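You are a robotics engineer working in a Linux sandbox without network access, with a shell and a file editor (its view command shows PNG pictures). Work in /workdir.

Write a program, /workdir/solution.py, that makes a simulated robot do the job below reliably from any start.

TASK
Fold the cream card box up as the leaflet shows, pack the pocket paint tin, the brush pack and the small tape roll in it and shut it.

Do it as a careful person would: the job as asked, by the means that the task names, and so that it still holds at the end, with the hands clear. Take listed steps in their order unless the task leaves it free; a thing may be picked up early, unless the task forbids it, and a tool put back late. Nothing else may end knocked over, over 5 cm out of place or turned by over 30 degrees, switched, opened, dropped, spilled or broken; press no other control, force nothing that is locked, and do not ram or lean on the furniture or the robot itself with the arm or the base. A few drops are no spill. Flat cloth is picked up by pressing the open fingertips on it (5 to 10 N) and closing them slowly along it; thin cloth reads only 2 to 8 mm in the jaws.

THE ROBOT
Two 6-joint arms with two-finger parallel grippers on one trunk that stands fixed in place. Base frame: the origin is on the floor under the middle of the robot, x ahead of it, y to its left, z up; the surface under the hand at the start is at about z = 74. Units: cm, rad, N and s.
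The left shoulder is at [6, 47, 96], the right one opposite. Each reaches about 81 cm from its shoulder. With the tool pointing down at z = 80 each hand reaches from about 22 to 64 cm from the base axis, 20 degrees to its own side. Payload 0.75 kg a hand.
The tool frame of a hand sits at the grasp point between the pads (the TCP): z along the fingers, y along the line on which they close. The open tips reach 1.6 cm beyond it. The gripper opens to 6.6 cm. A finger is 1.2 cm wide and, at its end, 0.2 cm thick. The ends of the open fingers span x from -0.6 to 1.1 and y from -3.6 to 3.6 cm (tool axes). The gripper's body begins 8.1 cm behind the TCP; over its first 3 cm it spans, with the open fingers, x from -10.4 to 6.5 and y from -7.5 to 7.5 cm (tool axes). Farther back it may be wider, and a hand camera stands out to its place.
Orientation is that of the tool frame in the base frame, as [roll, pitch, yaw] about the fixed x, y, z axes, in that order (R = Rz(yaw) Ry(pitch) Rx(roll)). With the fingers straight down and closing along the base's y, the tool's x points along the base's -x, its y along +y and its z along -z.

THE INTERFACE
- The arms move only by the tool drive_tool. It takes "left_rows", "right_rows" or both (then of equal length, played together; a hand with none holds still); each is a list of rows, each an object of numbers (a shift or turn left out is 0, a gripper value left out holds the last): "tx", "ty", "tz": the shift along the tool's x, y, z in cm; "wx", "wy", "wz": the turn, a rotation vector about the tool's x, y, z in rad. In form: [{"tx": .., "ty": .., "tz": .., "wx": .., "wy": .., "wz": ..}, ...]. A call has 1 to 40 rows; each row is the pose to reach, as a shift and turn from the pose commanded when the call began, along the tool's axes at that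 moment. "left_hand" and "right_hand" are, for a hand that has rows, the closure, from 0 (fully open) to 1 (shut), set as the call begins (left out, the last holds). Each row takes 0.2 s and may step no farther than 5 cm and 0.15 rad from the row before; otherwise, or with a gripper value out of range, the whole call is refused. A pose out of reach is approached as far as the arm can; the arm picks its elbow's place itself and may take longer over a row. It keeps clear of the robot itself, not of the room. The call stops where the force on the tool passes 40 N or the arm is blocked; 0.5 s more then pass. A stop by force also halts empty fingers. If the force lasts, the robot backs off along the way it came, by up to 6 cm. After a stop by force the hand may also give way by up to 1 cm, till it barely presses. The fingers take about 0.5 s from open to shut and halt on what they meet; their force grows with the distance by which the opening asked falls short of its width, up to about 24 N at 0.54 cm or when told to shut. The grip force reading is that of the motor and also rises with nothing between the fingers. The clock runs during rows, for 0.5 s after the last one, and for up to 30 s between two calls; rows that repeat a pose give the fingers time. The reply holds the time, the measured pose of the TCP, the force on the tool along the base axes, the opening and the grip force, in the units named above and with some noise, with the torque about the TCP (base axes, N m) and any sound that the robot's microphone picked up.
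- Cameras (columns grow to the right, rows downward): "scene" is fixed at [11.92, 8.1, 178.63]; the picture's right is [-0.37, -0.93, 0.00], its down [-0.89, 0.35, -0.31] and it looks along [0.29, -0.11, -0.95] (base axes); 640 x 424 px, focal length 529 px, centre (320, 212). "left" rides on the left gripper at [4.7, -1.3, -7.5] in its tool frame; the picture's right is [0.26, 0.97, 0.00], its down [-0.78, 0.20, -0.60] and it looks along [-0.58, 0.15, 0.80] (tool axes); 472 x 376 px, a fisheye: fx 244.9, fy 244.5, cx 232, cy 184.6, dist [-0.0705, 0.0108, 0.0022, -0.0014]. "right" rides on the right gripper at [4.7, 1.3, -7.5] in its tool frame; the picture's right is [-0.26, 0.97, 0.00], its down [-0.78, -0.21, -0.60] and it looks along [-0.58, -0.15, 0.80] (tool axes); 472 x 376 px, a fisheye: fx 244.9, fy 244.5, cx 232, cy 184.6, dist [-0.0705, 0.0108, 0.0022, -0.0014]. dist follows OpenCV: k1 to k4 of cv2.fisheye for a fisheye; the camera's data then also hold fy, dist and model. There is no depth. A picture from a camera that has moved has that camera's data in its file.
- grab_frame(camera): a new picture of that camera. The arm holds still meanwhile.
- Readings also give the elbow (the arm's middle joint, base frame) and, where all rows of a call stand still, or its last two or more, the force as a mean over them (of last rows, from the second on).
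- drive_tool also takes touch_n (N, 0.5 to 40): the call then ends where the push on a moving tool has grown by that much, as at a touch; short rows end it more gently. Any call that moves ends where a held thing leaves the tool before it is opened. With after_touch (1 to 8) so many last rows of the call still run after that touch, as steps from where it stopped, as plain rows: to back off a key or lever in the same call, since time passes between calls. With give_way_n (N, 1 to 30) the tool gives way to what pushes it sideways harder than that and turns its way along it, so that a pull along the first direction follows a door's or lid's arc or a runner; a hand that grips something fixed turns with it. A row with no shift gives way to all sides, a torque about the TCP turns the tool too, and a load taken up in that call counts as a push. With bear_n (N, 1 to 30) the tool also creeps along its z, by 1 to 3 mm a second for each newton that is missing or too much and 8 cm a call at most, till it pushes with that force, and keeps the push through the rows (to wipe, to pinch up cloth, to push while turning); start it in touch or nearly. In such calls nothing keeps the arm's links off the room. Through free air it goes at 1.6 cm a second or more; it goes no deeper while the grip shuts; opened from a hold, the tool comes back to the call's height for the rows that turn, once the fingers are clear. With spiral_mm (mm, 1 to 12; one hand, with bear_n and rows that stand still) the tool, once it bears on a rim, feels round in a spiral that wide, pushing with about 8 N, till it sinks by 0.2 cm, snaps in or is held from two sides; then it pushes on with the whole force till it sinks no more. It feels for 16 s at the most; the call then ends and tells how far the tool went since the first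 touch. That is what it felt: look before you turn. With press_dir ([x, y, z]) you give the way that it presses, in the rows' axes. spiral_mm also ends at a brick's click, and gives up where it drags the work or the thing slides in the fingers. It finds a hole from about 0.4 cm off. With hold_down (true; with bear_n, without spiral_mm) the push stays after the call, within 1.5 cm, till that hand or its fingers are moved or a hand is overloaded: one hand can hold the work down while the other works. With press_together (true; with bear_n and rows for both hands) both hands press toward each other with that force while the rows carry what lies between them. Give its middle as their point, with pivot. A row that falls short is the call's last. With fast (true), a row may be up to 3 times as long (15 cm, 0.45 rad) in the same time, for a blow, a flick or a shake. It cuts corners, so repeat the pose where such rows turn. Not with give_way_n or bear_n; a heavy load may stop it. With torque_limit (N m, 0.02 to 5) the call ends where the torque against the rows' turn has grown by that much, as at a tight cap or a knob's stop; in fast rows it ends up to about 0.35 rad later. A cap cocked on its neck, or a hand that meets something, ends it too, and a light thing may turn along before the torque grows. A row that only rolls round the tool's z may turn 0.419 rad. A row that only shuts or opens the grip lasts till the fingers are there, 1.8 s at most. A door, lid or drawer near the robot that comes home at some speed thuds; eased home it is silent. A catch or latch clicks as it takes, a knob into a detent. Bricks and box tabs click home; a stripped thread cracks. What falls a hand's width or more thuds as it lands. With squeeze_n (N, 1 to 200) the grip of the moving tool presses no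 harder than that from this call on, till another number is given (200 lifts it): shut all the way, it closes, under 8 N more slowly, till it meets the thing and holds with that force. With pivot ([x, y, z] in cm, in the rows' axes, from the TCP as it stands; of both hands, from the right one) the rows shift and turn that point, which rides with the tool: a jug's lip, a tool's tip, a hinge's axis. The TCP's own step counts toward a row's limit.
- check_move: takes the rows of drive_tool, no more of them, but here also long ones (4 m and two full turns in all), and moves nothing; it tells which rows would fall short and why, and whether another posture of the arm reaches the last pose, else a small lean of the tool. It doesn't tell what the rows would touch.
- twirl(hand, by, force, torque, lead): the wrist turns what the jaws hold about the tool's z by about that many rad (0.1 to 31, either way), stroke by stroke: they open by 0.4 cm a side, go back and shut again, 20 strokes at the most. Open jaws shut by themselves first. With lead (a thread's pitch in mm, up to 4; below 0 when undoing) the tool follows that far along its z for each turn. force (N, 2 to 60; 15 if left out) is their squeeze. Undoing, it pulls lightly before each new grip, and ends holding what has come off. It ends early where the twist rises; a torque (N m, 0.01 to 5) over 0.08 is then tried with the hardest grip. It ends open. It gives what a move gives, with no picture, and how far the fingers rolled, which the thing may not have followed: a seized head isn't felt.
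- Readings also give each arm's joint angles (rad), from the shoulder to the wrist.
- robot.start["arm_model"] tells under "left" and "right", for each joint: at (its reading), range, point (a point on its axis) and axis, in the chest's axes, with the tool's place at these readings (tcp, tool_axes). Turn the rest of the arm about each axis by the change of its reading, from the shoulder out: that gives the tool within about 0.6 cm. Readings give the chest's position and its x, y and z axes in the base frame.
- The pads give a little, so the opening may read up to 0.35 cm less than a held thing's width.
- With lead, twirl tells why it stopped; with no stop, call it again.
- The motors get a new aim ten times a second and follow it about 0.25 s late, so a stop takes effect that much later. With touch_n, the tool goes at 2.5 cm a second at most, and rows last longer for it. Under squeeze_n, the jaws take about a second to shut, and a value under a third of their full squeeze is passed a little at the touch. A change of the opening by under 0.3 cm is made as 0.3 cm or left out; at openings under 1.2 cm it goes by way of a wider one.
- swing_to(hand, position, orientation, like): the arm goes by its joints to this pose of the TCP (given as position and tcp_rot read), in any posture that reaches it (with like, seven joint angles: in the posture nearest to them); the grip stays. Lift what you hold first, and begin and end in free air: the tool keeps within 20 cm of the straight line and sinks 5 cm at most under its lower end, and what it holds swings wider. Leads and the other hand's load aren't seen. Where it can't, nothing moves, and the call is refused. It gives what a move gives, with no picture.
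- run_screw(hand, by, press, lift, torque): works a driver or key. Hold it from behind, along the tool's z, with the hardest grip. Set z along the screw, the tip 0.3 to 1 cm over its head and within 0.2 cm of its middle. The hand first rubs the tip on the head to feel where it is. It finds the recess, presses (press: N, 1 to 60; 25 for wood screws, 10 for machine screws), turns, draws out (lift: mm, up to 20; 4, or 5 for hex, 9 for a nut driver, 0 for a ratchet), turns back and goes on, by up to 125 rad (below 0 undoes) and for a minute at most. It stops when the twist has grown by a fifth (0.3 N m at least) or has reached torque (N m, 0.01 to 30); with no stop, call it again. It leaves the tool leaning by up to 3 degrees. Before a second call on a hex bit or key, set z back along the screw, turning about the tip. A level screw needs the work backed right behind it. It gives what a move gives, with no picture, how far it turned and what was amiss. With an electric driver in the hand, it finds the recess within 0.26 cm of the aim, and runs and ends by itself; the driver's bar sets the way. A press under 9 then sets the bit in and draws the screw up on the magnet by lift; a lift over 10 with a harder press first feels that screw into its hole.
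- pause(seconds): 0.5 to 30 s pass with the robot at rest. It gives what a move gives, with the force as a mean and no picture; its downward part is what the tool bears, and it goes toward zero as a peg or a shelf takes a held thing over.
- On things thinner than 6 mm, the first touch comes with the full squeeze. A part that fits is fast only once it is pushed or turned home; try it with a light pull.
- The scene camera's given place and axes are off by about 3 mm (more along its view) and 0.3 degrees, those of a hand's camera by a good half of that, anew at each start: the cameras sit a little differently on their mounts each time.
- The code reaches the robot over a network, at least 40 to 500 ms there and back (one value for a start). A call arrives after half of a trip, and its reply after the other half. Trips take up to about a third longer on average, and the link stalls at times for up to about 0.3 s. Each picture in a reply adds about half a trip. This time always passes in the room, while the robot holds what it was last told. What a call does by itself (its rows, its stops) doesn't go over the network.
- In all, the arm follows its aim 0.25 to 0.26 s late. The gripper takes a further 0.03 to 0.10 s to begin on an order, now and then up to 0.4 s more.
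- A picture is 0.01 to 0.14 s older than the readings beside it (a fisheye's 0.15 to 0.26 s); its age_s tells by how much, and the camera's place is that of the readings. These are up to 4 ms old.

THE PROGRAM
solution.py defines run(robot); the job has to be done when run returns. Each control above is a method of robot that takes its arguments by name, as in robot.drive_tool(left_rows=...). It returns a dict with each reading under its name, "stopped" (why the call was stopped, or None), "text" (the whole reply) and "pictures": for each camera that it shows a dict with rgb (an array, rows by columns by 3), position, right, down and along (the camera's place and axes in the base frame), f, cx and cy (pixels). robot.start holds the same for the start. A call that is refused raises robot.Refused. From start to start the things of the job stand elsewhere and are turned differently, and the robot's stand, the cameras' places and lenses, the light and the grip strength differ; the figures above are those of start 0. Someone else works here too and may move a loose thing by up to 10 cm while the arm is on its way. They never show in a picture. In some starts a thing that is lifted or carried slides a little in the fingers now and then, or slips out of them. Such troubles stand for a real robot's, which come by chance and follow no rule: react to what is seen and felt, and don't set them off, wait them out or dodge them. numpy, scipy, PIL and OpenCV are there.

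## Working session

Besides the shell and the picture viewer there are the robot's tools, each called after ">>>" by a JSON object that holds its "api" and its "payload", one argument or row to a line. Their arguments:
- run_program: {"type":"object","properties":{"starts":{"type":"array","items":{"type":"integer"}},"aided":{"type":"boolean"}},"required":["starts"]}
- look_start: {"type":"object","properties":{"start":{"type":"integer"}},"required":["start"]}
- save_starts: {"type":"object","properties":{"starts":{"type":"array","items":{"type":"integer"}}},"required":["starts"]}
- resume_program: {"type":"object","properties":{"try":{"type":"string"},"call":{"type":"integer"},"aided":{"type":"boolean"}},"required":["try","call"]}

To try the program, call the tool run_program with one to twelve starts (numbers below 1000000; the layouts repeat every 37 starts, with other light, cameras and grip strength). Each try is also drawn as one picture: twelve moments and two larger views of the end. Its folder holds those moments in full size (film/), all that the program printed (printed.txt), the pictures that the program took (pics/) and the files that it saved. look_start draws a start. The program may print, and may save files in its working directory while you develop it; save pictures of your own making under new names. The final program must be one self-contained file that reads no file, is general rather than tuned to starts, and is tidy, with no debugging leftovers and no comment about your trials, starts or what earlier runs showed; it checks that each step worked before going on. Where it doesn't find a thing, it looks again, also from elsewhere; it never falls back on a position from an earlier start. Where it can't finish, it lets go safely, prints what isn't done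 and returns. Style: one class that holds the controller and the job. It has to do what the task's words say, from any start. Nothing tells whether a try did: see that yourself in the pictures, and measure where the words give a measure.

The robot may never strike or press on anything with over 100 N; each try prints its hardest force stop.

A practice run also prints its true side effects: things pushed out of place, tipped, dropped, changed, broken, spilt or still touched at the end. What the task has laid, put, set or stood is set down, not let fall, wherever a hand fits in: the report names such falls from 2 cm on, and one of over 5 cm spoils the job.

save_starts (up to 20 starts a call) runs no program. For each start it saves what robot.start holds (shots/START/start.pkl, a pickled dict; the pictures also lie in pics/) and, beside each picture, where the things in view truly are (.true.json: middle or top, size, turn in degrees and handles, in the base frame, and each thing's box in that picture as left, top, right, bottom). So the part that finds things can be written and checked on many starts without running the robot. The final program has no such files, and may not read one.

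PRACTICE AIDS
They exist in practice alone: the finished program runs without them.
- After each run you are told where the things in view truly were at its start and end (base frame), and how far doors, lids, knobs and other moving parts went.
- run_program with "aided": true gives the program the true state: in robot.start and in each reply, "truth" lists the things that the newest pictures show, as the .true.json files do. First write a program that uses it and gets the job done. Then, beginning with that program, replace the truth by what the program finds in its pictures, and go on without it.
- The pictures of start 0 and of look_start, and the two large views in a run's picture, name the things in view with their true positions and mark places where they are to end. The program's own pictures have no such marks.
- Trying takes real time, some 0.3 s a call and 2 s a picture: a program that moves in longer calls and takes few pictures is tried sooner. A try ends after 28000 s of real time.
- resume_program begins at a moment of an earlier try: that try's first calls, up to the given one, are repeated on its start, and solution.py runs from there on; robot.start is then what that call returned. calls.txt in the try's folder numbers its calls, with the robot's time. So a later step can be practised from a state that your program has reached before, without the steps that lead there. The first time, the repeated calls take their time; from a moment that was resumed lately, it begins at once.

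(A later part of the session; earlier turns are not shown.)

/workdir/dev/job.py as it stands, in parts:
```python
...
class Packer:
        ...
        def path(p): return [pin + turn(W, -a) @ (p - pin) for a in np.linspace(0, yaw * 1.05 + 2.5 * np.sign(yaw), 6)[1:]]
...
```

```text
truly, parts that move: cream card box left front ear turns from 90 (shut) to 0 (open) degrees: -0 at the start, -74.1 to 146.7 on the way, 89.6 at the end; cream card box left side turns from 90 (shut) to 0 (open) degrees: 0 at the start, 0 to 159.5 on the way, 91.4 at the end; cream card box front wall turns from 90 (shut) to 0 (open) degrees: -0 at the start, -0 to 90.5 on the way, 89.5 at the end; cream card box wall top turns from 90 (shut) to 0 (open) degrees: -0 at the start, -0 to 95 on the way, 94.4 at the end; cream card box inner wall turns from 90 (shut) to 0 (open) degrees: 0 at the start, 0 to 111.9 on the way, 84.8 at the end; cream card box left back ear turns from 90 (shut) to 0 (open) degrees: 0 at the start, -74.1 to 160.6 on the way, 89.5 at the end; cream card box back wall turns from 90 (shut) to 0 (open) degrees: -0 at the start, -1.2 to 90.6 on the way, 87.6 at the end; cream card box right front ear turns from 90 (shut) to 0 (open) degrees: -0 at the start, -74.6 to 150.2 on the way, 89.6 at the end
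The box is folded, packed and shut.

start 23: the program ran to its end; ended at 2647 s after 1260 calls; force stops 2, the hardest at 41 N; side effects: none; picture: runs/077_start23/film.png
truly, at the start (base frame, cm): cream card box middle [47.4, 11.8, 74.1], turned 1.0 degrees; pocket paint tin middle [59.8, -13.4, 74.8], turned -90.0 degrees; cream card box inside top [47.4, 12.0, 74.3], turned 1.0 degrees; brush pack middle [48.7, -14.4, 74.8], turned -121.0 degrees; small tape roll middle [38.1, -16.4, 74.9], turned 16.0 degrees; cream card box left side middle [36.3, 11.7, 74.1], turned to 0.0 degrees (shut 90.0, open 0.0); cream card box left front ear middle [36.4, 1.0, 74.1], turned to -0.0 degrees (shut 90.0, open 0.0); cream card box left back ear middle [36.2, 22.3, 74.1], turned to 0.0 degrees (shut 90.0, open 0.0); cream card box inner wall middle [47.6, -4.3, 74.1], turned to 0.0 degrees (shut 90.0, open 0.0); cream card box wall top middle [47.5, -1.6, 74.1], turned to -0.0 degrees (shut 90.0, open 0.0); cream card box front wall middle [47.5, 1.2, 74.1], turned to -0.0 degrees (shut 90.0, open 0.0); cream card box back wall middle [47.3, 22.4, 74.1], turned to -0.0 degrees (shut 90.0, open 0.0); cream card box left lid wing middle [37.2, 32.8, 74.1], turned to 0.0 degrees (shut 90.0, open 0.0); cream card box lid middle [47.2, 32.5, 74.1], turned to 0.0 degrees (shut 90.0, open 0.0); cream card box right side middle [58.5, 11.9, 74.1], turned to 0.0 degrees (shut 90.0, open 0.0); cream card box right front ear middle [58.6, 1.2, 74.1], turned to -0.0 degrees (shut 90.0, open 0.0)
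truly, at the end (base frame, cm): cream card box middle [38.6, -8.3, 74.1], turned 0.0 degrees; pocket paint tin middle [35.4, -9.8, 75.1], turned -90.0 degrees; cream card box inside top [38.6, -8.2, 74.3], turned 0.0 degrees; brush pack middle [38.6, -2.9, 75.1], turned -179.0 degrees; small tape roll middle [41.8, -9.9, 75.2], turned 15.0 degrees; cream card box wall top middle [38.5, -16.2, 79.0], turned to 92.5 degrees (shut 90.0, open 0.0); cream card box left front ear middle [32.8, -16.1, 76.5], turned to 89.6 degrees (shut 90.0, open 0.0); cream card box front wall middle [38.5, -16.5, 76.6], turned to 89.4 degrees (shut 90.0, open 0.0); cream card box inner wall middle [38.5, -15.8, 76.6], turned to 86.7 degrees (shut 90.0, open 0.0); cream card box lid flap middle [38.5, -15.3, 76.4], turned to 84.9 degrees (shut 90.0, open 0.0); cream card box left side middle [30.0, -8.3, 76.6], turned to 91.3 degrees (shut 90.0, open 0.0); cream card box left lid wing middle [30.6, -7.8, 76.8], turned to 97.0 degrees (shut 90.0, open 0.0); cream card box lid middle [38.6, -7.6, 78.7], turned to 94.8 degrees (shut 90.0, open 0.0); cream card box left back ear middle [32.8, -0.4, 76.5], turned to 89.5 degrees (shut 90.0, open 0.0); cream card box back wall middle [38.6, -0.1, 76.6], turned to 87.6 degrees (shut 90.0, open 0.0); cream card box right lid wing middle [46.4, -7.9, 76.8], turned to 100.2 degrees (shut 90.0, open 0.0)
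truly, parts that move: cream card box left side turns from 90 (shut) to 0 (open) degrees: 0 at the start, 0 to 159 on the way, 91.3 at the end; cream card box left front ear turns from 90 (shut) to 0 (open) degrees: -0 at the start, -72.5 to 150.7 on the way, 89.6 at the end; cream card box left back ear turns from 90 (shut) to 0 (open) degrees: 0 at the start, -72.4 to 162.7 on the way, 89.5 at the end; cream card box inner wall turns from 90 (shut) to 0 (open) degrees: 0 at the start, 0 to 140.5 on the way, 86.7 at the end; cream card box wall top turns from 90 (shut) to 0 (open) degrees: -0 at the start, -2.6 to 94.5 on the way, 92.5 at the end; cream card box front wall turns from 90 (shut) to 0 (open) degrees: -0 at the start, -0 to 90.7 on the way, 89.4 at the end; cream card box back wall turns from 90 (shut) to 0 (open) degrees: -0 at the start, -1.2 to 90.6 on the way, 87.6 at the end; cream card box left lid wing turns from 90 (shut) to 0 (open) degrees: 0 at the start, 0 to 164.4 on the way, 97 at the end
The box is folded, packed and shut.

start 24: the program ran to its end; ended at 1998 s after 974 calls; force stops 0; side effects: none; picture: runs/077_start24/film.png
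truly, at the start (base frame, cm): cream card box middle [49.9, 18.1, 74.1], turned -8.0 degrees; pocket paint tin middle [56.2, -14.5, 74.8], turned -98.0 degrees; cream card box inside top [49.9, 18.3, 74.3], turned -8.0 degrees; brush pack middle [45.7, -10.3, 74.8], turned 40.0 degrees; small tape roll middle [35.2, -2.7, 74.9], turned -37.0 degrees; cream card box left side middle [38.9, 19.7, 74.1], turned to 0.0 degrees (shut 90.0, open 0.0); cream card box left back ear middle [40.4, 30.1, 74.1], turned to 0.0 degrees (shut 90.0, open 0.0); cream card box back wall middle [51.4, 28.6, 74.1], turned to -0.0 degrees (shut 90.0, open 0.0); cream card box left front ear middle [37.3, 9.0, 74.1], turned to -0.0 degrees (shut 90.0, open 0.0); cream card box left lid wing middle [42.8, 40.4, 74.1], turned to 0.0 degrees (shut 90.0, open 0.0); cream card box front wall middle [48.4, 7.6, 74.1], turned to -0.0 degrees (shut 90.0, open 0.0); cream card box lid middle [52.8, 38.6, 74.1], turned to 0.0 degrees (shut 90.0, open 0.0); cream card box wall top middle [48.0, 4.8, 74.1], turned to -0.0 degrees (shut 90.0, open 0.0); cream card box right side middle [60.9, 16.5, 74.1], turned to 0.0 degrees (shut 90.0, open 0.0); cream card box right back ear middle [62.3, 27.0, 74.1], turned to 0.0 degrees (shut 90.0, open 0.0); cream card box inner wall middle [47.6, 2.1, 74.1], turned to 0.0 degrees (shut 90.0, open 0.0)
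truly, at the end (base frame, cm): cream card box inside top [38.2, -6.9, 74.3], turned -1.0 degrees; cream card box wall top middle [38.1, -14.9, 79.0], turned to 91.6 degrees (shut 90.0, open 0.0); cream card box front wall middle [38.0, -15.2, 76.6], turned to 89.4 degrees (shut 90.0, open 0.0); cream card box inner wall middle [38.1, -14.5, 76.6], turned to 87.6 degrees (shut 90.0, open 0.0); cream card box left side middle [29.6, -6.9, 76.6], turned to 91.5 degrees (shut 90.0, open 0.0); cream card box left lid wing middle [30.2, -6.4, 76.8], turned to 96.1 degrees (shut 90.0, open 0.0); cream card box lid middle [38.2, -6.3, 78.7], turned to 94.8 degrees (shut 90.0, open 0.0); cream card box back wall middle [38.3, 1.2, 76.6], turned to 87.6 degrees (shut 90.0, open 0.0); cream card box right side middle [46.8, -7.2, 76.6], turned to 91.5 degrees (shut 90.0, open 0.0); grey paint pot middle [35.5, 58.8, 75.2], turned 90.0 degrees; violet paint pot middle [42.1, 58.8, 75.2], turned 90.0 degrees; ochre paint pot middle [48.7, 58.8, 75.2], turned 90.0 degrees; black paint pot middle [35.5, 65.2, 75.2], turned 90.0 degrees; lemon yellow paint pot middle [42.1, 65.2, 75.2], turned 90.0 degrees
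truly, parts that move: cream card box left side turns from 90 (shut) to 0 (open) degrees: 0 at the start, 0 to 155.1 on the way, 91.5 at the end; cream card box left back ear turns from 90 (shut) to 0 (open) degrees: 0 at the start, -59.5 to 160 on the way, 89.5 at the end; cream card box back wall turns from 90 (shut) to 0 (open) degrees: -0 at the start, -1.2 to 90.6 on the way, 87.6 at the end; cream card box left front ear turns from 90 (shut) to 0 (open) degrees: -0 at the start, -59.6 to 148.2 on the way, 89.6 at the end; cream card box left lid wing turns from 90 (shut) to 0 (open) degrees: 0 at the start, 0 to 162.2 on the way, 96.1 at the end; cream card box front wall turns from 90 (shut) to 0 (open) degrees: -0 at the start, -0 to 91.2 on the way, 89.4 at the end; cream card box lid turns from 90 (shut) to 0 (open) degrees: 0 at the start, -0.7 to 94.9 on the way, 94.8 at the end; cream card box wall top turns from 90 (shut) to 0 (open) degrees: -0 at the start, -2 to 94.6 on the way, 91.6 at the end
The box is folded, packed and shut.

start 25: the program ran to its end; ended at 2155 s after 930 calls; force stops 0; side effects: none; picture: runs/077_start25/film.png
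truly, at the start (base frame, cm): cream card box middle [48.5, 10.7, 74.1], turned -3.0 degrees; pocket paint tin middle [62.4, -17.7, 74.8], turned 21.0 degrees; cream card box inside top [48.5, 10.9, 74.3], turned -3.0 degrees; brush pack middle [48.8, -18.1, 74.8], turned -149.0 degrees; small tape roll middle [34.9, -20.0, 74.9], turned 22.0 degrees; cream card box left side middle [37.3, 11.2, 74.1], turned to 0.0 degrees (shut 90.0, open 0.0); cream card box left back ear middle [37.8, 21.8, 74.1], turned to 0.0 degrees (shut 90.0, open 0.0); cream card box left front ear middle [36.9, 0.5, 74.1], turned to -0.0 degrees (shut 90.0, open 0.0); cream card box back wall middle [48.9, 21.3, 74.1], turned to -0.0 degrees (shut 90.0, open 0.0); cream card box inner wall middle [47.7, -5.4, 74.1], turned to 0.0 degrees (shut 90.0, open 0.0); cream card box front wall middle [48.0, 0.1, 74.1], turned to -0.0 degrees (shut 90.0, open 0.0); cream card box wall top middle [47.9, -2.7, 74.1], turned to -0.0 degrees (shut 90.0, open 0.0); cream card box left lid wing middle [39.3, 32.2, 74.1], turned to 0.0 degrees (shut 90.0, open 0.0); cream card box lid middle [49.4, 31.4, 74.1], turned to 0.0 degrees (shut 90.0, open 0.0); cream card box right side middle [59.6, 10.2, 74.1], turned to 0.0 degrees (shut 90.0, open 0.0); cream card box right back ear middle [60.0, 20.8, 74.1], turned to 0.0 degrees (shut 90.0, open 0.0)
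truly, at the end (base frame, cm): cream card box inside top [38.0, -8.5, 74.3], turned -3.0 degrees; cream card box wall top middle [37.6, -16.5, 79.0], turned to 94.8 degrees (shut 90.0, open 0.0); cream card box front wall middle [37.6, -16.8, 76.6], turned to 89.5 degrees (shut 90.0, open 0.0); cream card box inner wall middle [37.6, -16.1, 76.6], turned to 84.3 degrees (shut 90.0, open 0.0); cream card box left side middle [29.5, -8.1, 76.6], turned to 91.5 degrees (shut 90.0, open 0.0); cream card box left lid wing middle [30.1, -7.7, 76.8], turned to 96.0 degrees (shut 90.0, open 0.0); cream card box lid middle [38.1, -7.9, 78.7], turned to 94.8 degrees (shut 90.0, open 0.0); cream card box back wall middle [38.5, -0.4, 76.6], turned to 87.6 degrees (shut 90.0, open 0.0); cream card box right side middle [46.7, -9.1, 76.6], turned to 89.8 degrees (shut 90.0, open 0.0); grey paint pot middle [35.5, 53.8, 75.2], turned 90.0 degrees; violet paint pot middle [42.1, 53.8, 75.2], turned 90.0 degrees; ochre paint pot middle [48.7, 53.8, 75.2], turned 90.0 degrees; black paint pot middle [35.5, 60.2, 75.2], turned 90.0 degrees; lemon yellow paint pot middle [42.1, 60.2, 75.2], turned 90.0 degrees; turquoise paint pot middle [48.7, 60.2, 75.2], turned 90.0 degrees; round mixing cup middle [56.7, 55.0, 74.9], turned 90.0 degrees
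truly, parts that move: cream card box left side turns from 90 (shut) to 0 (open) degrees: 0 at the start, 0 to 159 on the way, 91.5 at the end; cream card box left back ear turns from 90 (shut) to 0 (open) degrees: 0 at the start, -72.4 to 172 on the way, 89.5 at the end; cream card box left front ear turns from 90 (shut) to 0 (open) degrees: -0 at the start, -72.5 to 143.2 on the way, 89.6 at the end; cream card box back wall turns from 90 (shut) to 0 (open) degrees: -0 at the start, -0.7 to 90.8 on the way, 87.6 at the end; cream card box inner wall turns from 90 (shut) to 0 (open) degrees: 0 at the start, 0 to 109.6 on the way, 84.3 at the end; cream card box front wall turns from 90 (shut) to 0 (open) degrees: -0 at the start, -0 to 90.5 on the way, 89.5 at the end; cream card box wall top turns from 90 (shut) to 0 (open) degrees: -0 at the start, -0 to 97.6 on the way, 94.8 at the end; cream card box left lid wing turns from 90 (shut) to 0 (open) degrees: 0 at the start, 0 to 162.8 on the way, 96 at the end
The box is folded, packed and shut.

start 26: the program ran to its end; ended at 2032 s after 931 calls; force stops 0; side effects: none; picture: runs/077_start26/film.png
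truly, at the start (base frame, cm): cream card box middle [46.0, 7.0, 74.1], turned -15.0 degrees; pocket paint tin middle [61.3, -21.0, 74.8], turned 51.0 degrees; cream card box inside top [46.0, 7.2, 74.3], turned -15.0 degrees; brush pack middle [49.7, -22.3, 74.8], turned -80.0 degrees; small tape roll middle [36.3, -18.6, 74.9], turned 179.0 degrees; cream card box left side middle [35.2, 9.9, 74.1], turned to 0.0 degrees (shut 90.0, open 0.0); cream card box left front ear middle [32.5, -0.4, 74.1], turned to -0.0 degrees (shut 90.0, open 0.0); cream card box inner wall middle [41.8, -8.6, 74.1], turned to 0.0 degrees (shut 90.0, open 0.0); cream card box left back ear middle [38.0, 20.1, 74.1], turned to 0.0 degrees (shut 90.0, open 0.0); cream card box wall top middle [42.5, -5.9, 74.1], turned to -0.0 degrees (shut 90.0, open 0.0); cream card box front wall middle [43.2, -3.2, 74.1], turned to -0.0 degrees (shut 90.0, open 0.0); cream card box right front ear middle [53.9, -6.2, 74.1], turned to -0.0 degrees (shut 90.0, open 0.0); cream card box back wall middle [48.7, 17.3, 74.1], turned to -0.0 degrees (shut 90.0, open 0.0); cream card box left lid wing middle [41.7, 30.0, 74.1], turned to 0.0 degrees (shut 90.0, open 0.0); cream card box right side middle [56.7, 4.2, 74.1], turned to 0.0 degrees (shut 90.0, open 0.0); cream card box lid middle [51.4, 27.1, 74.1], turned to 0.0 degrees (shut 90.0, open 0.0)
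truly, at the end (base frame, cm): cream card box inside top [40.3, -7.5, 74.3], turned -2.0 degrees; cream card box wall top middle [40.1, -15.5, 79.0], turned to 90.7 degrees (shut 90.0, open 0.0); cream card box front wall middle [40.1, -15.8, 76.6], turned to 89.4 degrees (shut 90.0, open 0.0); cream card box inner wall middle [40.1, -15.1, 76.6], turned to 88.5 degrees (shut 90.0, open 0.0); cream card box left side middle [31.7, -7.4, 76.6], turned to 91.5 degrees (shut 90.0, open 0.0); cream card box left lid wing middle [32.4, -6.9, 76.8], turned to 98.5 degrees (shut 90.0, open 0.0); cream card box lid middle [40.3, -6.9, 78.7], turned to 94.8 degrees (shut 90.0, open 0.0); grey paint pot middle [40.5, 48.8, 75.2], turned 90.0 degrees; cream card box back wall middle [40.6, 0.6, 76.6], turned to 87.6 degrees (shut 90.0, open 0.0); violet paint pot middle [47.1, 48.8, 75.2], turned 90.0 degrees; cream card box right side middle [48.9, -7.9, 76.6], turned to 91.5 degrees (shut 90.0, open 0.0); black paint pot middle [40.5, 55.2, 75.2], turned 90.0 degrees; ochre paint pot middle [53.7, 48.8, 75.2], turned 90.0 degrees; lemon yellow paint pot middle [47.1, 55.2, 75.2], turned 90.0 degrees; orange paint pot middle [40.5, 61.6, 75.2], turned 90.0 degrees; turquoise paint pot middle [53.7, 55.2, 75.2], turned 90.0 degrees
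truly, parts that move: cream card box left side turns from 90 (shut) to 0 (open) degrees: 0 at the start, 0 to 157.7 on the way, 91.5 at the end; cream card box left front ear turns from 90 (shut) to 0 (open) degrees: -0 at the start, -68.2 to 148.1 on the way, 89.6 at the end; cream card box inner wall turns from 90 (shut) to 0 (open) degrees: 0 at the start, -0.1 to 139.5 on the way, 88.5 at the end; cream card box left back ear turns from 90 (shut) to 0 (open) degrees: 0 at the start, -68.2 to 159.8 on the way, 89.5 at the end; cream card box wall top turns from 90 (shut) to 0 (open) degrees: -0 at the start, -1.9 to 94.2 on the way, 90.7 at the end; cream card box front wall turns from 90 (shut) to 0 (open) degrees: -0 at the start, -0 to 91 on the way, 89.4 at the end; cream card box right front ear turns from 90 (shut) to 0 (open) degrees: -0 at the start, -58.9 to 150.5 on the way, 89.6 at the end; cream card box back wall turns from 90 (shut) to 0 (open) degrees: -0 at the start, -1.2 to 90.6 on the way, 87.6 at the end
The box is folded, packed and shut.

start 27: the program ran to its end; ended at 2162 s after 970 calls; force stops 0; side effects: none; picture: runs/077_start27/film.png
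truly, at the start (base frame, cm): cream card box middle [39.8, 18.1, 74.1], turned 26.0 degrees; pocket paint tin middle [47.3, -8.0, 74.8], turned 20.0 degrees; cream card box inside top [39.7, 18.3, 74.3], turned 26.0 degrees; brush pack middle [60.8, -19.1, 74.8], turned 80.0 degrees; small tape roll middle [30.5, -8.1, 74.9], turned 112.0 degrees; cream card box left side middle [29.8, 13.3, 74.1], turned to 0.0 degrees (shut 90.0, open 0.0); cream card box left front ear middle [34.5, 3.6, 74.1], turned to 0.0 degrees (shut 90.0, open 0.0); cream card box left back ear middle [25.2, 22.8, 74.1], turned to 0.0 degrees (shut 90.0, open 0.0); cream card box front wall middle [44.4, 8.6, 74.1], turned to -0.0 degrees (shut 90.0, open 0.0); cream card box back wall middle [35.2, 27.7, 74.1], turned to 0.0 degrees (shut 90.0, open 0.0); cream card box wall top middle [45.6, 6.1, 74.1], turned to 0.0 degrees (shut 90.0, open 0.0); cream card box inner wall middle [46.8, 3.6, 74.1], turned to 0.0 degrees (shut 90.0, open 0.0); cream card box right side middle [49.8, 23.0, 74.1], turned to -0.0 degrees (shut 90.0, open 0.0); cream card box left lid wing middle [21.5, 32.7, 74.1], turned to 0.0 degrees (shut 90.0, open 0.0); cream card box right front ear middle [54.5, 13.3, 74.1], turned to -0.0 degrees (shut 90.0, open 0.0); cream card box right back ear middle [45.2, 32.5, 74.1], turned to 0.0 degrees (shut 90.0, open 0.0)
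truly, at the end (base frame, cm): cream card box middle [38.3, -8.1, 74.1], turned -2.0 degrees; cream card box inside top [38.3, -8.0, 74.3], turned -2.0 degrees; cream card box wall top middle [38.1, -16.0, 79.0], turned to 93.9 degrees (shut 90.0, open 0.0); cream card box front wall middle [38.1, -16.3, 76.6], turned to 89.4 degrees (shut 90.0, open 0.0); cream card box inner wall middle [38.1, -15.6, 76.6], turned to 85.3 degrees (shut 90.0, open 0.0); cream card box left side middle [29.7, -7.9, 76.6], turned to 91.4 degrees (shut 90.0, open 0.0); cream card box left lid wing middle [30.4, -7.4, 76.9], turned to 97.7 degrees (shut 90.0, open 0.0); cream card box lid middle [38.4, -7.4, 78.8], turned to 94.6 degrees (shut 90.0, open 0.0); cream card box back wall middle [38.6, 0.1, 76.6], turned to 87.6 degrees (shut 90.0, open 0.0); violet paint pot middle [37.1, 53.8, 75.2], turned 90.0 degrees; cream card box right side middle [46.9, -8.4, 76.6], turned to 91.4 degrees (shut 90.0, open 0.0); ochre paint pot middle [44.1, 54.3, 75.2], turned 97.0 degrees; black paint pot middle [30.5, 60.2, 75.2], turned 90.0 degrees; lemon yellow paint pot middle [37.1, 60.2, 75.2], turned 90.0 degrees; round mixing cup middle [51.7, 55.0, 74.9], turned 90.0 degrees; turquoise paint pot middle [43.7, 60.2, 75.2], turned 90.0 degrees
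truly, parts that move: cream card box left side turns from 90 (shut) to 0 (open) degrees: 0 at the start, 0 to 158.3 on the way, 91.4 at the end; cream card box left front ear turns from 90 (shut) to 0 (open) degrees: 0 at the start, -70 to 148.5 on the way, 89.6 at the end; cream card box left back ear turns from 90 (shut) to 0 (open) degrees: 0 at the start, -70 to 161.6 on the way, 89.5 at the end; cream card box front wall turns from 90 (shut) to 0 (open) degrees: -0 at the start, -0 to 90.6 on the way, 89.4 at the end; cream card box back wall turns from 90 (shut) to 0 (open) degrees: 0 at the start, -1.3 to 90.7 on the way, 87.6 at the end; cream card box wall top turns from 90 (shut) to 0 (open) degrees: 0 at the start, -0.2 to 94.8 on the way, 93.9 at the end; cream card box inner wall turns from 90 (shut) to 0 (open) degrees: 0 at the start, 0 to 111.4 on the way, 85.3 at the end; cream card box right side turns from 90 (shut) to 0 (open) degrees: -0 at the start, -0 to 158.8 on the way, 91.4 at the end
The box is folded, packed and shut.

start 28: the program ran to its end; ended at 1965 s after 873 calls; force stops 0; side effects: none; picture: runs/077_start28/film.png
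truly, at the start (base frame, cm): cream card box middle [36.5, 9.0, 74.1], turned 1.0 degrees; pocket paint tin middle [46.5, -22.5, 74.8], turned -16.0 degrees; cream card box inside top [36.5, 9.2, 74.3], turned 1.0 degrees; brush pack middle [30.7, -24.8, 74.8], turned -91.0 degrees; small tape roll middle [28.0, -13.8, 74.9], turned 146.0 degrees; cream card box left side middle [25.4, 8.8, 74.1], turned to 0.0 degrees (shut 90.0, open 0.0); cream card box back wall middle [36.3, 19.7, 74.1], turned to -0.0 degrees (shut 90.0, open 0.0); cream card box front wall middle [36.8, -1.6, 74.1], turned to -0.0 degrees (shut 90.0, open 0.0); cream card box left back ear middle [25.2, 19.3, 74.1], turned to 0.0 degrees (shut 90.0, open 0.0); cream card box right side middle [47.6, 9.3, 74.1], turned to 0.0 degrees (shut 90.0, open 0.0); cream card box wall top middle [36.8, -4.4, 74.1], turned to -0.0 degrees (shut 90.0, open 0.0); cream card box left front ear middle [25.7, -2.0, 74.1], turned to -0.0 degrees (shut 90.0, open 0.0); cream card box right back ear middle [47.3, 19.9, 74.1], turned to 0.0 degrees (shut 90.0, open 0.0); cream card box inner wall middle [36.9, -7.1, 74.1], turned to 0.0 degrees (shut 90.0, open 0.0); cream card box right front ear middle [47.9, -1.4, 74.1], turned to -0.0 degrees (shut 90.0, open 0.0); cream card box lid middle [36.0, 29.7, 74.1], turned to 0.0 degrees (shut 90.0, open 0.0)
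truly, at the end (base frame, cm): cream card box inside top [38.6, -7.9, 74.3], turned -1.0 degrees; cream card box wall top middle [38.5, -16.0, 79.0], turned to 92.5 degrees (shut 90.0, open 0.0); cream card box front wall middle [38.5, -16.3, 76.6], turned to 89.4 degrees (shut 90.0, open 0.0); cream card box inner wall middle [38.5, -15.6, 76.6], turned to 86.6 degrees (shut 90.0, open 0.0); grey paint pot middle [30.5, 48.8, 75.2], turned 90.0 degrees; cream card box left side middle [30.0, -8.0, 76.6], turned to 91.5 degrees (shut 90.0, open 0.0); cream card box left lid wing middle [30.8, -7.5, 76.9], turned to 101.5 degrees (shut 90.0, open 0.0); violet paint pot middle [37.1, 48.8, 75.2], turned 90.0 degrees; cream card box lid middle [38.6, -7.4, 78.7], turned to 94.8 degrees (shut 90.0, open 0.0); ochre paint pot middle [43.7, 48.8, 75.2], turned 90.0 degrees; cream card box back wall middle [38.8, 0.2, 76.6], turned to 87.6 degrees (shut 90.0, open 0.0); cream card box right side middle [47.2, -8.3, 76.6], turned to 91.5 degrees (shut 90.0, open 0.0); lemon yellow paint pot middle [37.1, 55.2, 75.2], turned 90.0 degrees; turquoise paint pot middle [43.7, 55.2, 75.2], turned 90.0 degrees; round mixing cup middle [51.7, 50.0, 74.9], turned 90.0 degrees; rose pink paint pot middle [37.1, 61.6, 75.2], turned 90.0 degrees
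truly, parts that move: cream card box left side turns from 90 (shut) to 0 (open) degrees: 0 at the start, 0 to 160.1 on the way, 91.5 at the end; cream card box back wall turns from 90 (shut) to 0 (open) degrees: -0 at the start, -1.2 to 90.7 on the way, 87.6 at the end; cream card box front wall turns from 90 (shut) to 0 (open) degrees: -0 at the start, -0 to 90.7 on the way, 89.4 at the end; cream card box left back ear turns from 90 (shut) to 0 (open) degrees: 0 at the start, -76.2 to 163.2 on the way, 89.5 at the end; cream card box right side turns from 90 (shut) to 0 (open) degrees: 0 at the start, 0 to 159.6 on the way, 91.5 at the end; cream card box wall top turns from 90 (shut) to 0 (open) degrees: -0 at the start, -0.1 to 94.2 on the way, 92.5 at the end; cream card box left front ear turns from 90 (shut) to 0 (open) degrees: -0 at the start, -76.2 to 149.4 on the way, 89.6 at the end; cream card box right back ear turns from 90 (shut) to 0 (open) degrees: 0 at the start, -74.2 to 164.9 on the way, 89.5 at the end
The box is folded, packed and shut.

start 29: the program ran to its end; ended at 2372 s after 1113 calls; force stops 0; side effects: none; picture: runs/077_start29/film.png
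truly, at the start (base frame, cm): cream card box middle [40.2, 8.2, 74.1], turned -18.0 degrees; pocket paint tin middle [55.8, -22.4, 74.8], turned 25.0 degrees; cream card box inside top [40.2, 8.4, 74.3], turned -18.0 degrees; brush pack middle [31.2, -25.0, 74.8], turned -175.0 degrees; small tape roll middle [32.1, -17.9, 74.9], turned -16.0 degrees; cream card box left side middle [29.6, 11.6, 74.1], turned to 0.0 degrees (shut 90.0, open 0.0); cream card box front wall middle [37.0, -1.9, 74.1], turned to -0.0 degrees (shut 90.0, open 0.0); cream card box left front ear middle [26.3, 1.4, 74.1], turned to -0.0 degrees (shut 90.0, open 0.0); cream card box wall top middle [36.1, -4.5, 74.1], turned to -0.0 degrees (shut 90.0, open 0.0); cream card box inner wall middle [35.3, -7.2, 74.1], turned to 0.0 degrees (shut 90.0, open 0.0); cream card box back wall middle [43.4, 18.4, 74.1], turned to -0.0 degrees (shut 90.0, open 0.0); cream card box right side middle [50.8, 4.9, 74.1], turned to 0.0 degrees (shut 90.0, open 0.0); cream card box left back ear middle [32.8, 21.7, 74.1], turned to 0.0 degrees (shut 90.0, open 0.0); cream card box right front ear middle [47.5, -5.4, 74.1], turned to -0.0 degrees (shut 90.0, open 0.0); cream card box right back ear middle [54.0, 14.9, 74.1], turned to 0.0 degrees (shut 90.0, open 0.0); cream card box lid middle [46.5, 28.0, 74.1], turned to 0.0 degrees (shut 90.0, open 0.0)
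truly, at the end (base frame, cm): cream card box middle [38.4, -8.3, 74.1], turned -1.0 degrees; pocket paint tin middle [35.2, -9.5, 75.1], turned 89.0 degrees; cream card box inside top [38.4, -8.1, 74.3], turned -1.0 degrees; brush pack middle [38.2, -3.0, 75.1], turned 180.0 degrees; small tape roll middle [41.6, -10.1, 75.2], turned -15.0 degrees; cream card box wall top middle [38.3, -16.1, 79.0], turned to 92.5 degrees (shut 90.0, open 0.0); cream card box left front ear middle [32.6, -16.1, 76.5], turned to 89.6 degrees (shut 90.0, open 0.0); cream card box front wall middle [38.3, -16.5, 76.6], turned to 89.4 degrees (shut 90.0, open 0.0); cream card box inner wall middle [38.3, -15.8, 76.6], turned to 86.7 degrees (shut 90.0, open 0.0); cream card box lid flap middle [38.3, -15.3, 76.4], turned to 84.9 degrees (shut 90.0, open 0.0); grey paint pot middle [30.5, 48.8, 75.2], turned 90.0 degrees; cream card box left side middle [29.8, -8.2, 76.6], turned to 91.5 degrees (shut 90.0, open 0.0); cream card box left lid wing middle [30.4, -7.7, 76.8], turned to 97.0 degrees (shut 90.0, open 0.0); violet paint pot middle [37.1, 48.8, 75.2], turned 90.0 degrees; cream card box lid middle [38.4, -7.6, 78.7], turned to 94.8 degrees (shut 90.0, open 0.0); cream card box left back ear middle [32.6, -0.4, 76.5], turned to 89.5 degrees (shut 90.0, open 0.0)
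truly, parts that move: cream card box left side turns from 90 (shut) to 0 (open) degrees: 0 at the start, 0 to 159.4 on the way, 91.5 at the end; cream card box front wall turns from 90 (shut) to 0 (open) degrees: -0 at the start, -0 to 90.7 on the way, 89.4 at the end; cream card box left front ear turns from 90 (shut) to 0 (open) degrees: -0 at the start, -73.7 to 149.3 on the way, 89.6 at the end; cream card box wall top turns from 90 (shut) to 0 (open) degrees: -0 at the start, -3.2 to 95.1 on the way, 92.5 at the end; cream card box inner wall turns from 90 (shut) to 0 (open) degrees: 0 at the start, 0 to 139.2 on the way, 86.7 at the end; cream card box back wall turns from 90 (shut) to 0 (open) degrees: -0 at the start, -1.2 to 90.6 on the way, 87.6 at the end; cream card box right side turns from 90 (shut) to 0 (open) degrees: 0 at the start, 0 to 158 on the way, 91.5 at the end; cream card box left back ear turns from 90 (shut) to 0 (open) degrees: 0 at the start, -73.6 to 163.1 on the way, 89.5 at the end
The box is folded, packed and shut.
```

```bash
cd /workdir; cmp solution.py dev/solution_077.py && echo same; ls runs/077_start21 | head; ls runs/077_start21/film; ls runs/077_start21/pics | tail -8; for s in 20 21 22 23 24 25 26 27 28 29; do echo "$s: $(cat runs/077_start$s/printed.txt)"; done
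```

```text
same
calls.txt
film
film.png
pics
printed.txt
solution.py
00_0s.png
01_62s.png
02_148s.png
03_231s.png
04_365s.png
05_562s.png
06_865s.png
07_1068s.png
08_1323s.png
09_1633s.png
10_2115s.png
11_2533s.png
947_right.json
947_right.png
951_left.json
951_left.png
961_right.json
961_right.png
977_right.json
977_right.png
20: The box is folded, packed and shut.
21: The box is folded, packed and shut.
22: The box is folded, packed and shut.
23: The box is folded, packed and shut.
24: The box is folded, packed and shut.
25: The box is folded, packed and shut.
26: The box is folded, packed and shut.
27: The box is folded, packed and shut.
28: The box is folded, packed and shut.
29: The box is folded, packed and shut.
```

View /workdir/runs/077_start27/film.png

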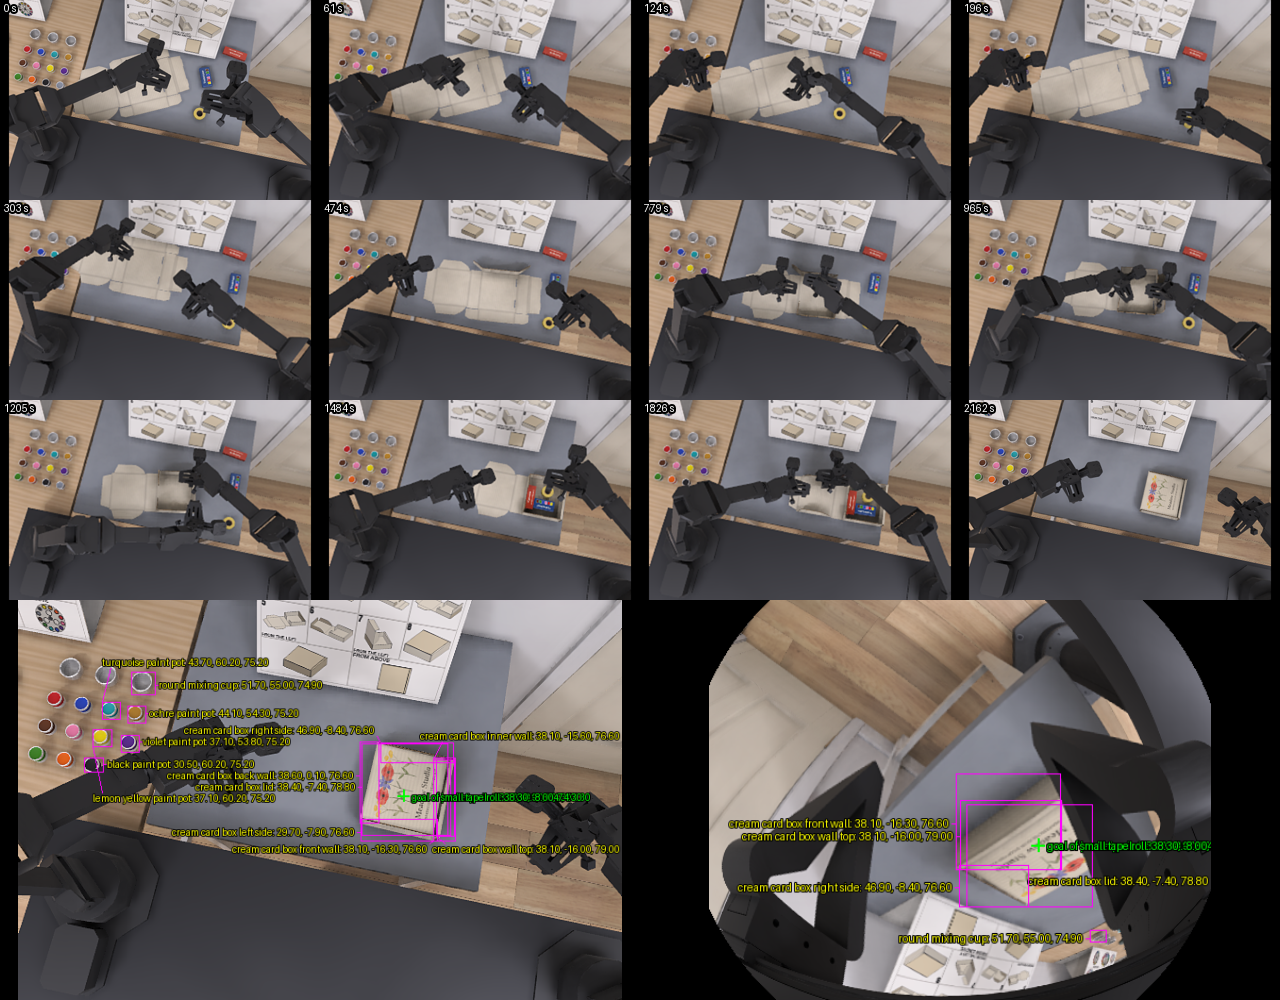

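```bash
cd /workdir; python3 - <<'EOF'
import glob,os,cv2,numpy as np
rows=[]
for s in range(20,30):
    fs=sorted(glob.glob(f'runs/077_start{s}/film/*.png'))[-3:]
    t=[]
    for f in fs:
        im=cv2.imread(f); h,w=im.shape[:2]
        c=cv2.resize(im[int(h*.15):int(h*.75),int(w*.42):int(w*.92)],(256,204),interpolation=cv2.INTER_AREA)
        cv2.putText(c,f'{s} {os.path.basename(f)[3:-4]}',(3,14),0,.5,(0,255,255),1,cv2.LINE_AA); t.append(c)
    rows.append(np.hstack(t))
cv2.imwrite('dev/check077.png',np.hstack([np.vstack(rows[:5]),np.vstack(rows[5:])]))
t=[]
for f in sorted(glob.glob('runs/077_start27/film/*.png'))[:6]:
    im=cv2.imread(f); h,w=im.shape[:2]
    c=cv2.resize(im[int(h*.05):int(h*.6),:int(w*.5)],(500,364),interpolation=cv2.INTER_CUBIC)
    cv2.putText(c,os.path.basename(f)[3:-4],(3,14),0,.5,(0,255,255),1,cv2.LINE_AA); t.append(c)
cv2.imwrite('dev/pot27.png',np.vstack([np.hstack(t[:3]),np.hstack(t[3:])]))
EOF
head -5 runs/077_start23/calls.txt | cut -c1-300; for s in 20 21 22 23 24 25 26 27 28 29; do echo "== $s"; grep -i "stop\|slip\|held\|thud\|refus\|click\|crack" runs/077_start$s/calls.txt | cut -c1-220 | head -12; done
```

```text
1 3.6 s drive_tool
2 7.3 s drive_tool
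3 8.4 s pause
4 8.5 s grab_frame
5 8.6 s grab_frame
== 20
== 21
== 22
== 23
== 24
== 25
== 26
== 27
== 28
== 29
```

View /workdir/dev/check077.png

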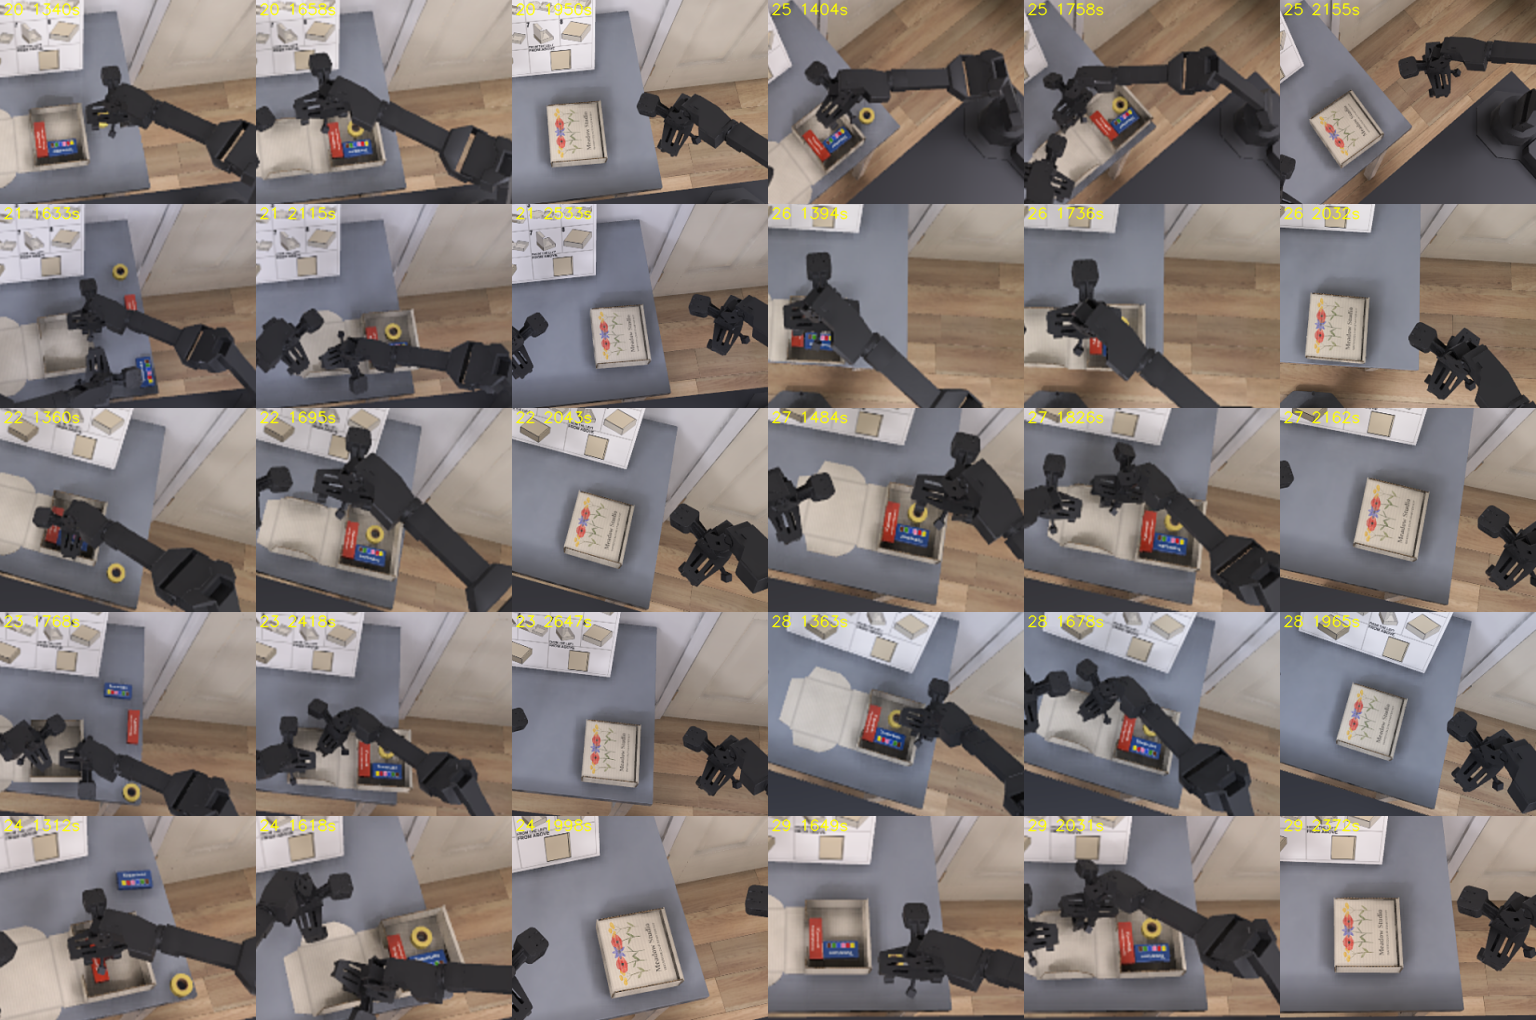

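View /workdir/dev/pot27.png

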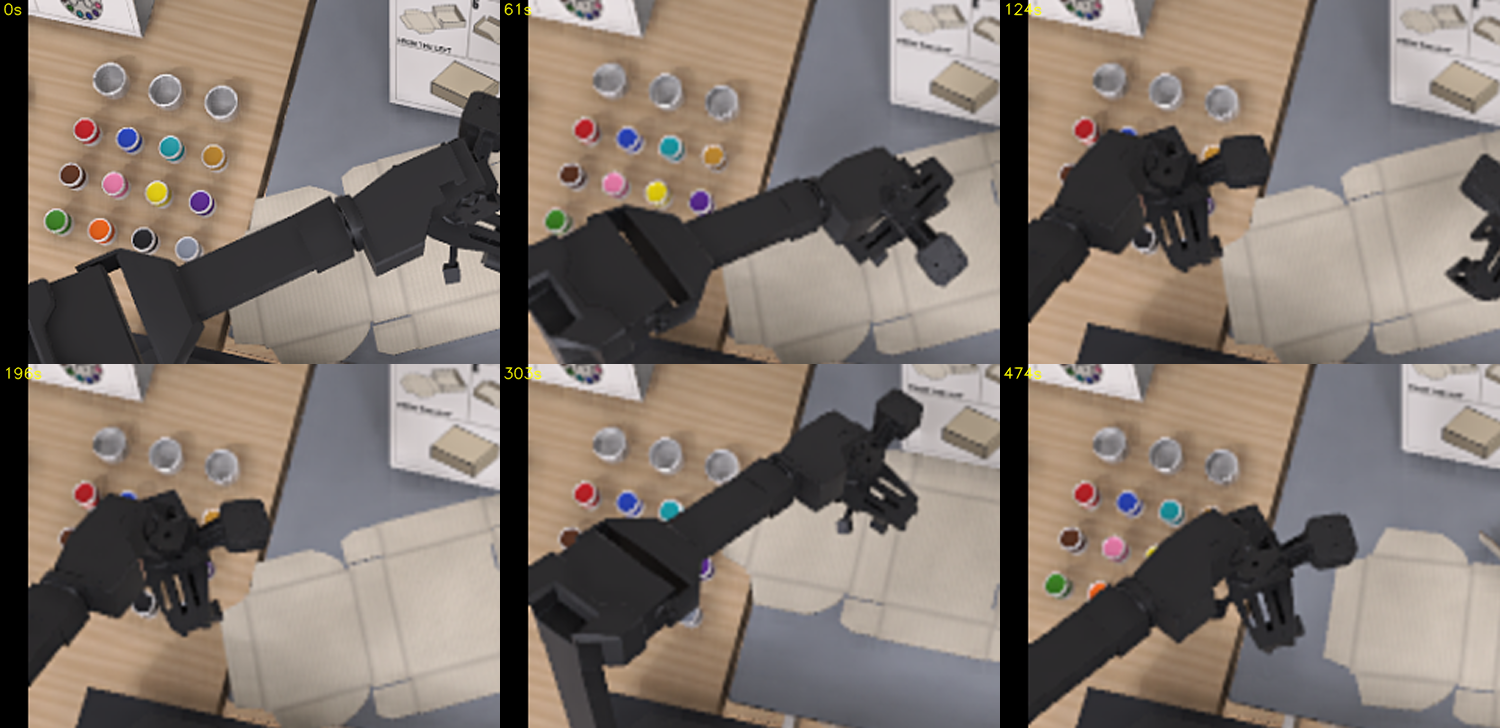

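```bash
cd /workdir; cat runs/077_start2?/calls.txt | sed -E 's/^[0-9]+ [0-9.]+ s //' | sort | uniq -c; python3 - <<'EOF'
import glob,os,cv2,numpy as np
rows=[]
for s in (21,24,25,26):
    T={int(l.split()[0]):float(l.split()[1]) for l in open(f'runs/077_start{s}/calls.txt')}
    fs=sorted(glob.glob(f'runs/077_start{s}/pics/*.png'),key=lambda f:int(os.path.basename(f).split('_')[0]))[-6:]
    t=[]
    for f in fs[::1][:2]+fs[-3:-1]:
        c=cv2.resize(cv2.imread(f),(354,282)); n=int(os.path.basename(f).split('_')[0])
        cv2.putText(c,f'{s} {os.path.basename(f)[:-4]} {T.get(n)}s',(3,14),0,.5,(0,255,255),1,cv2.LINE_AA); t.append(c)
    rows.append(np.hstack(t))
cv2.imwrite('dev/inside077.png',np.vstack(rows))
EOF
```

```text
   6830 drive_tool
   1200 grab_frame
   2009 pause
```

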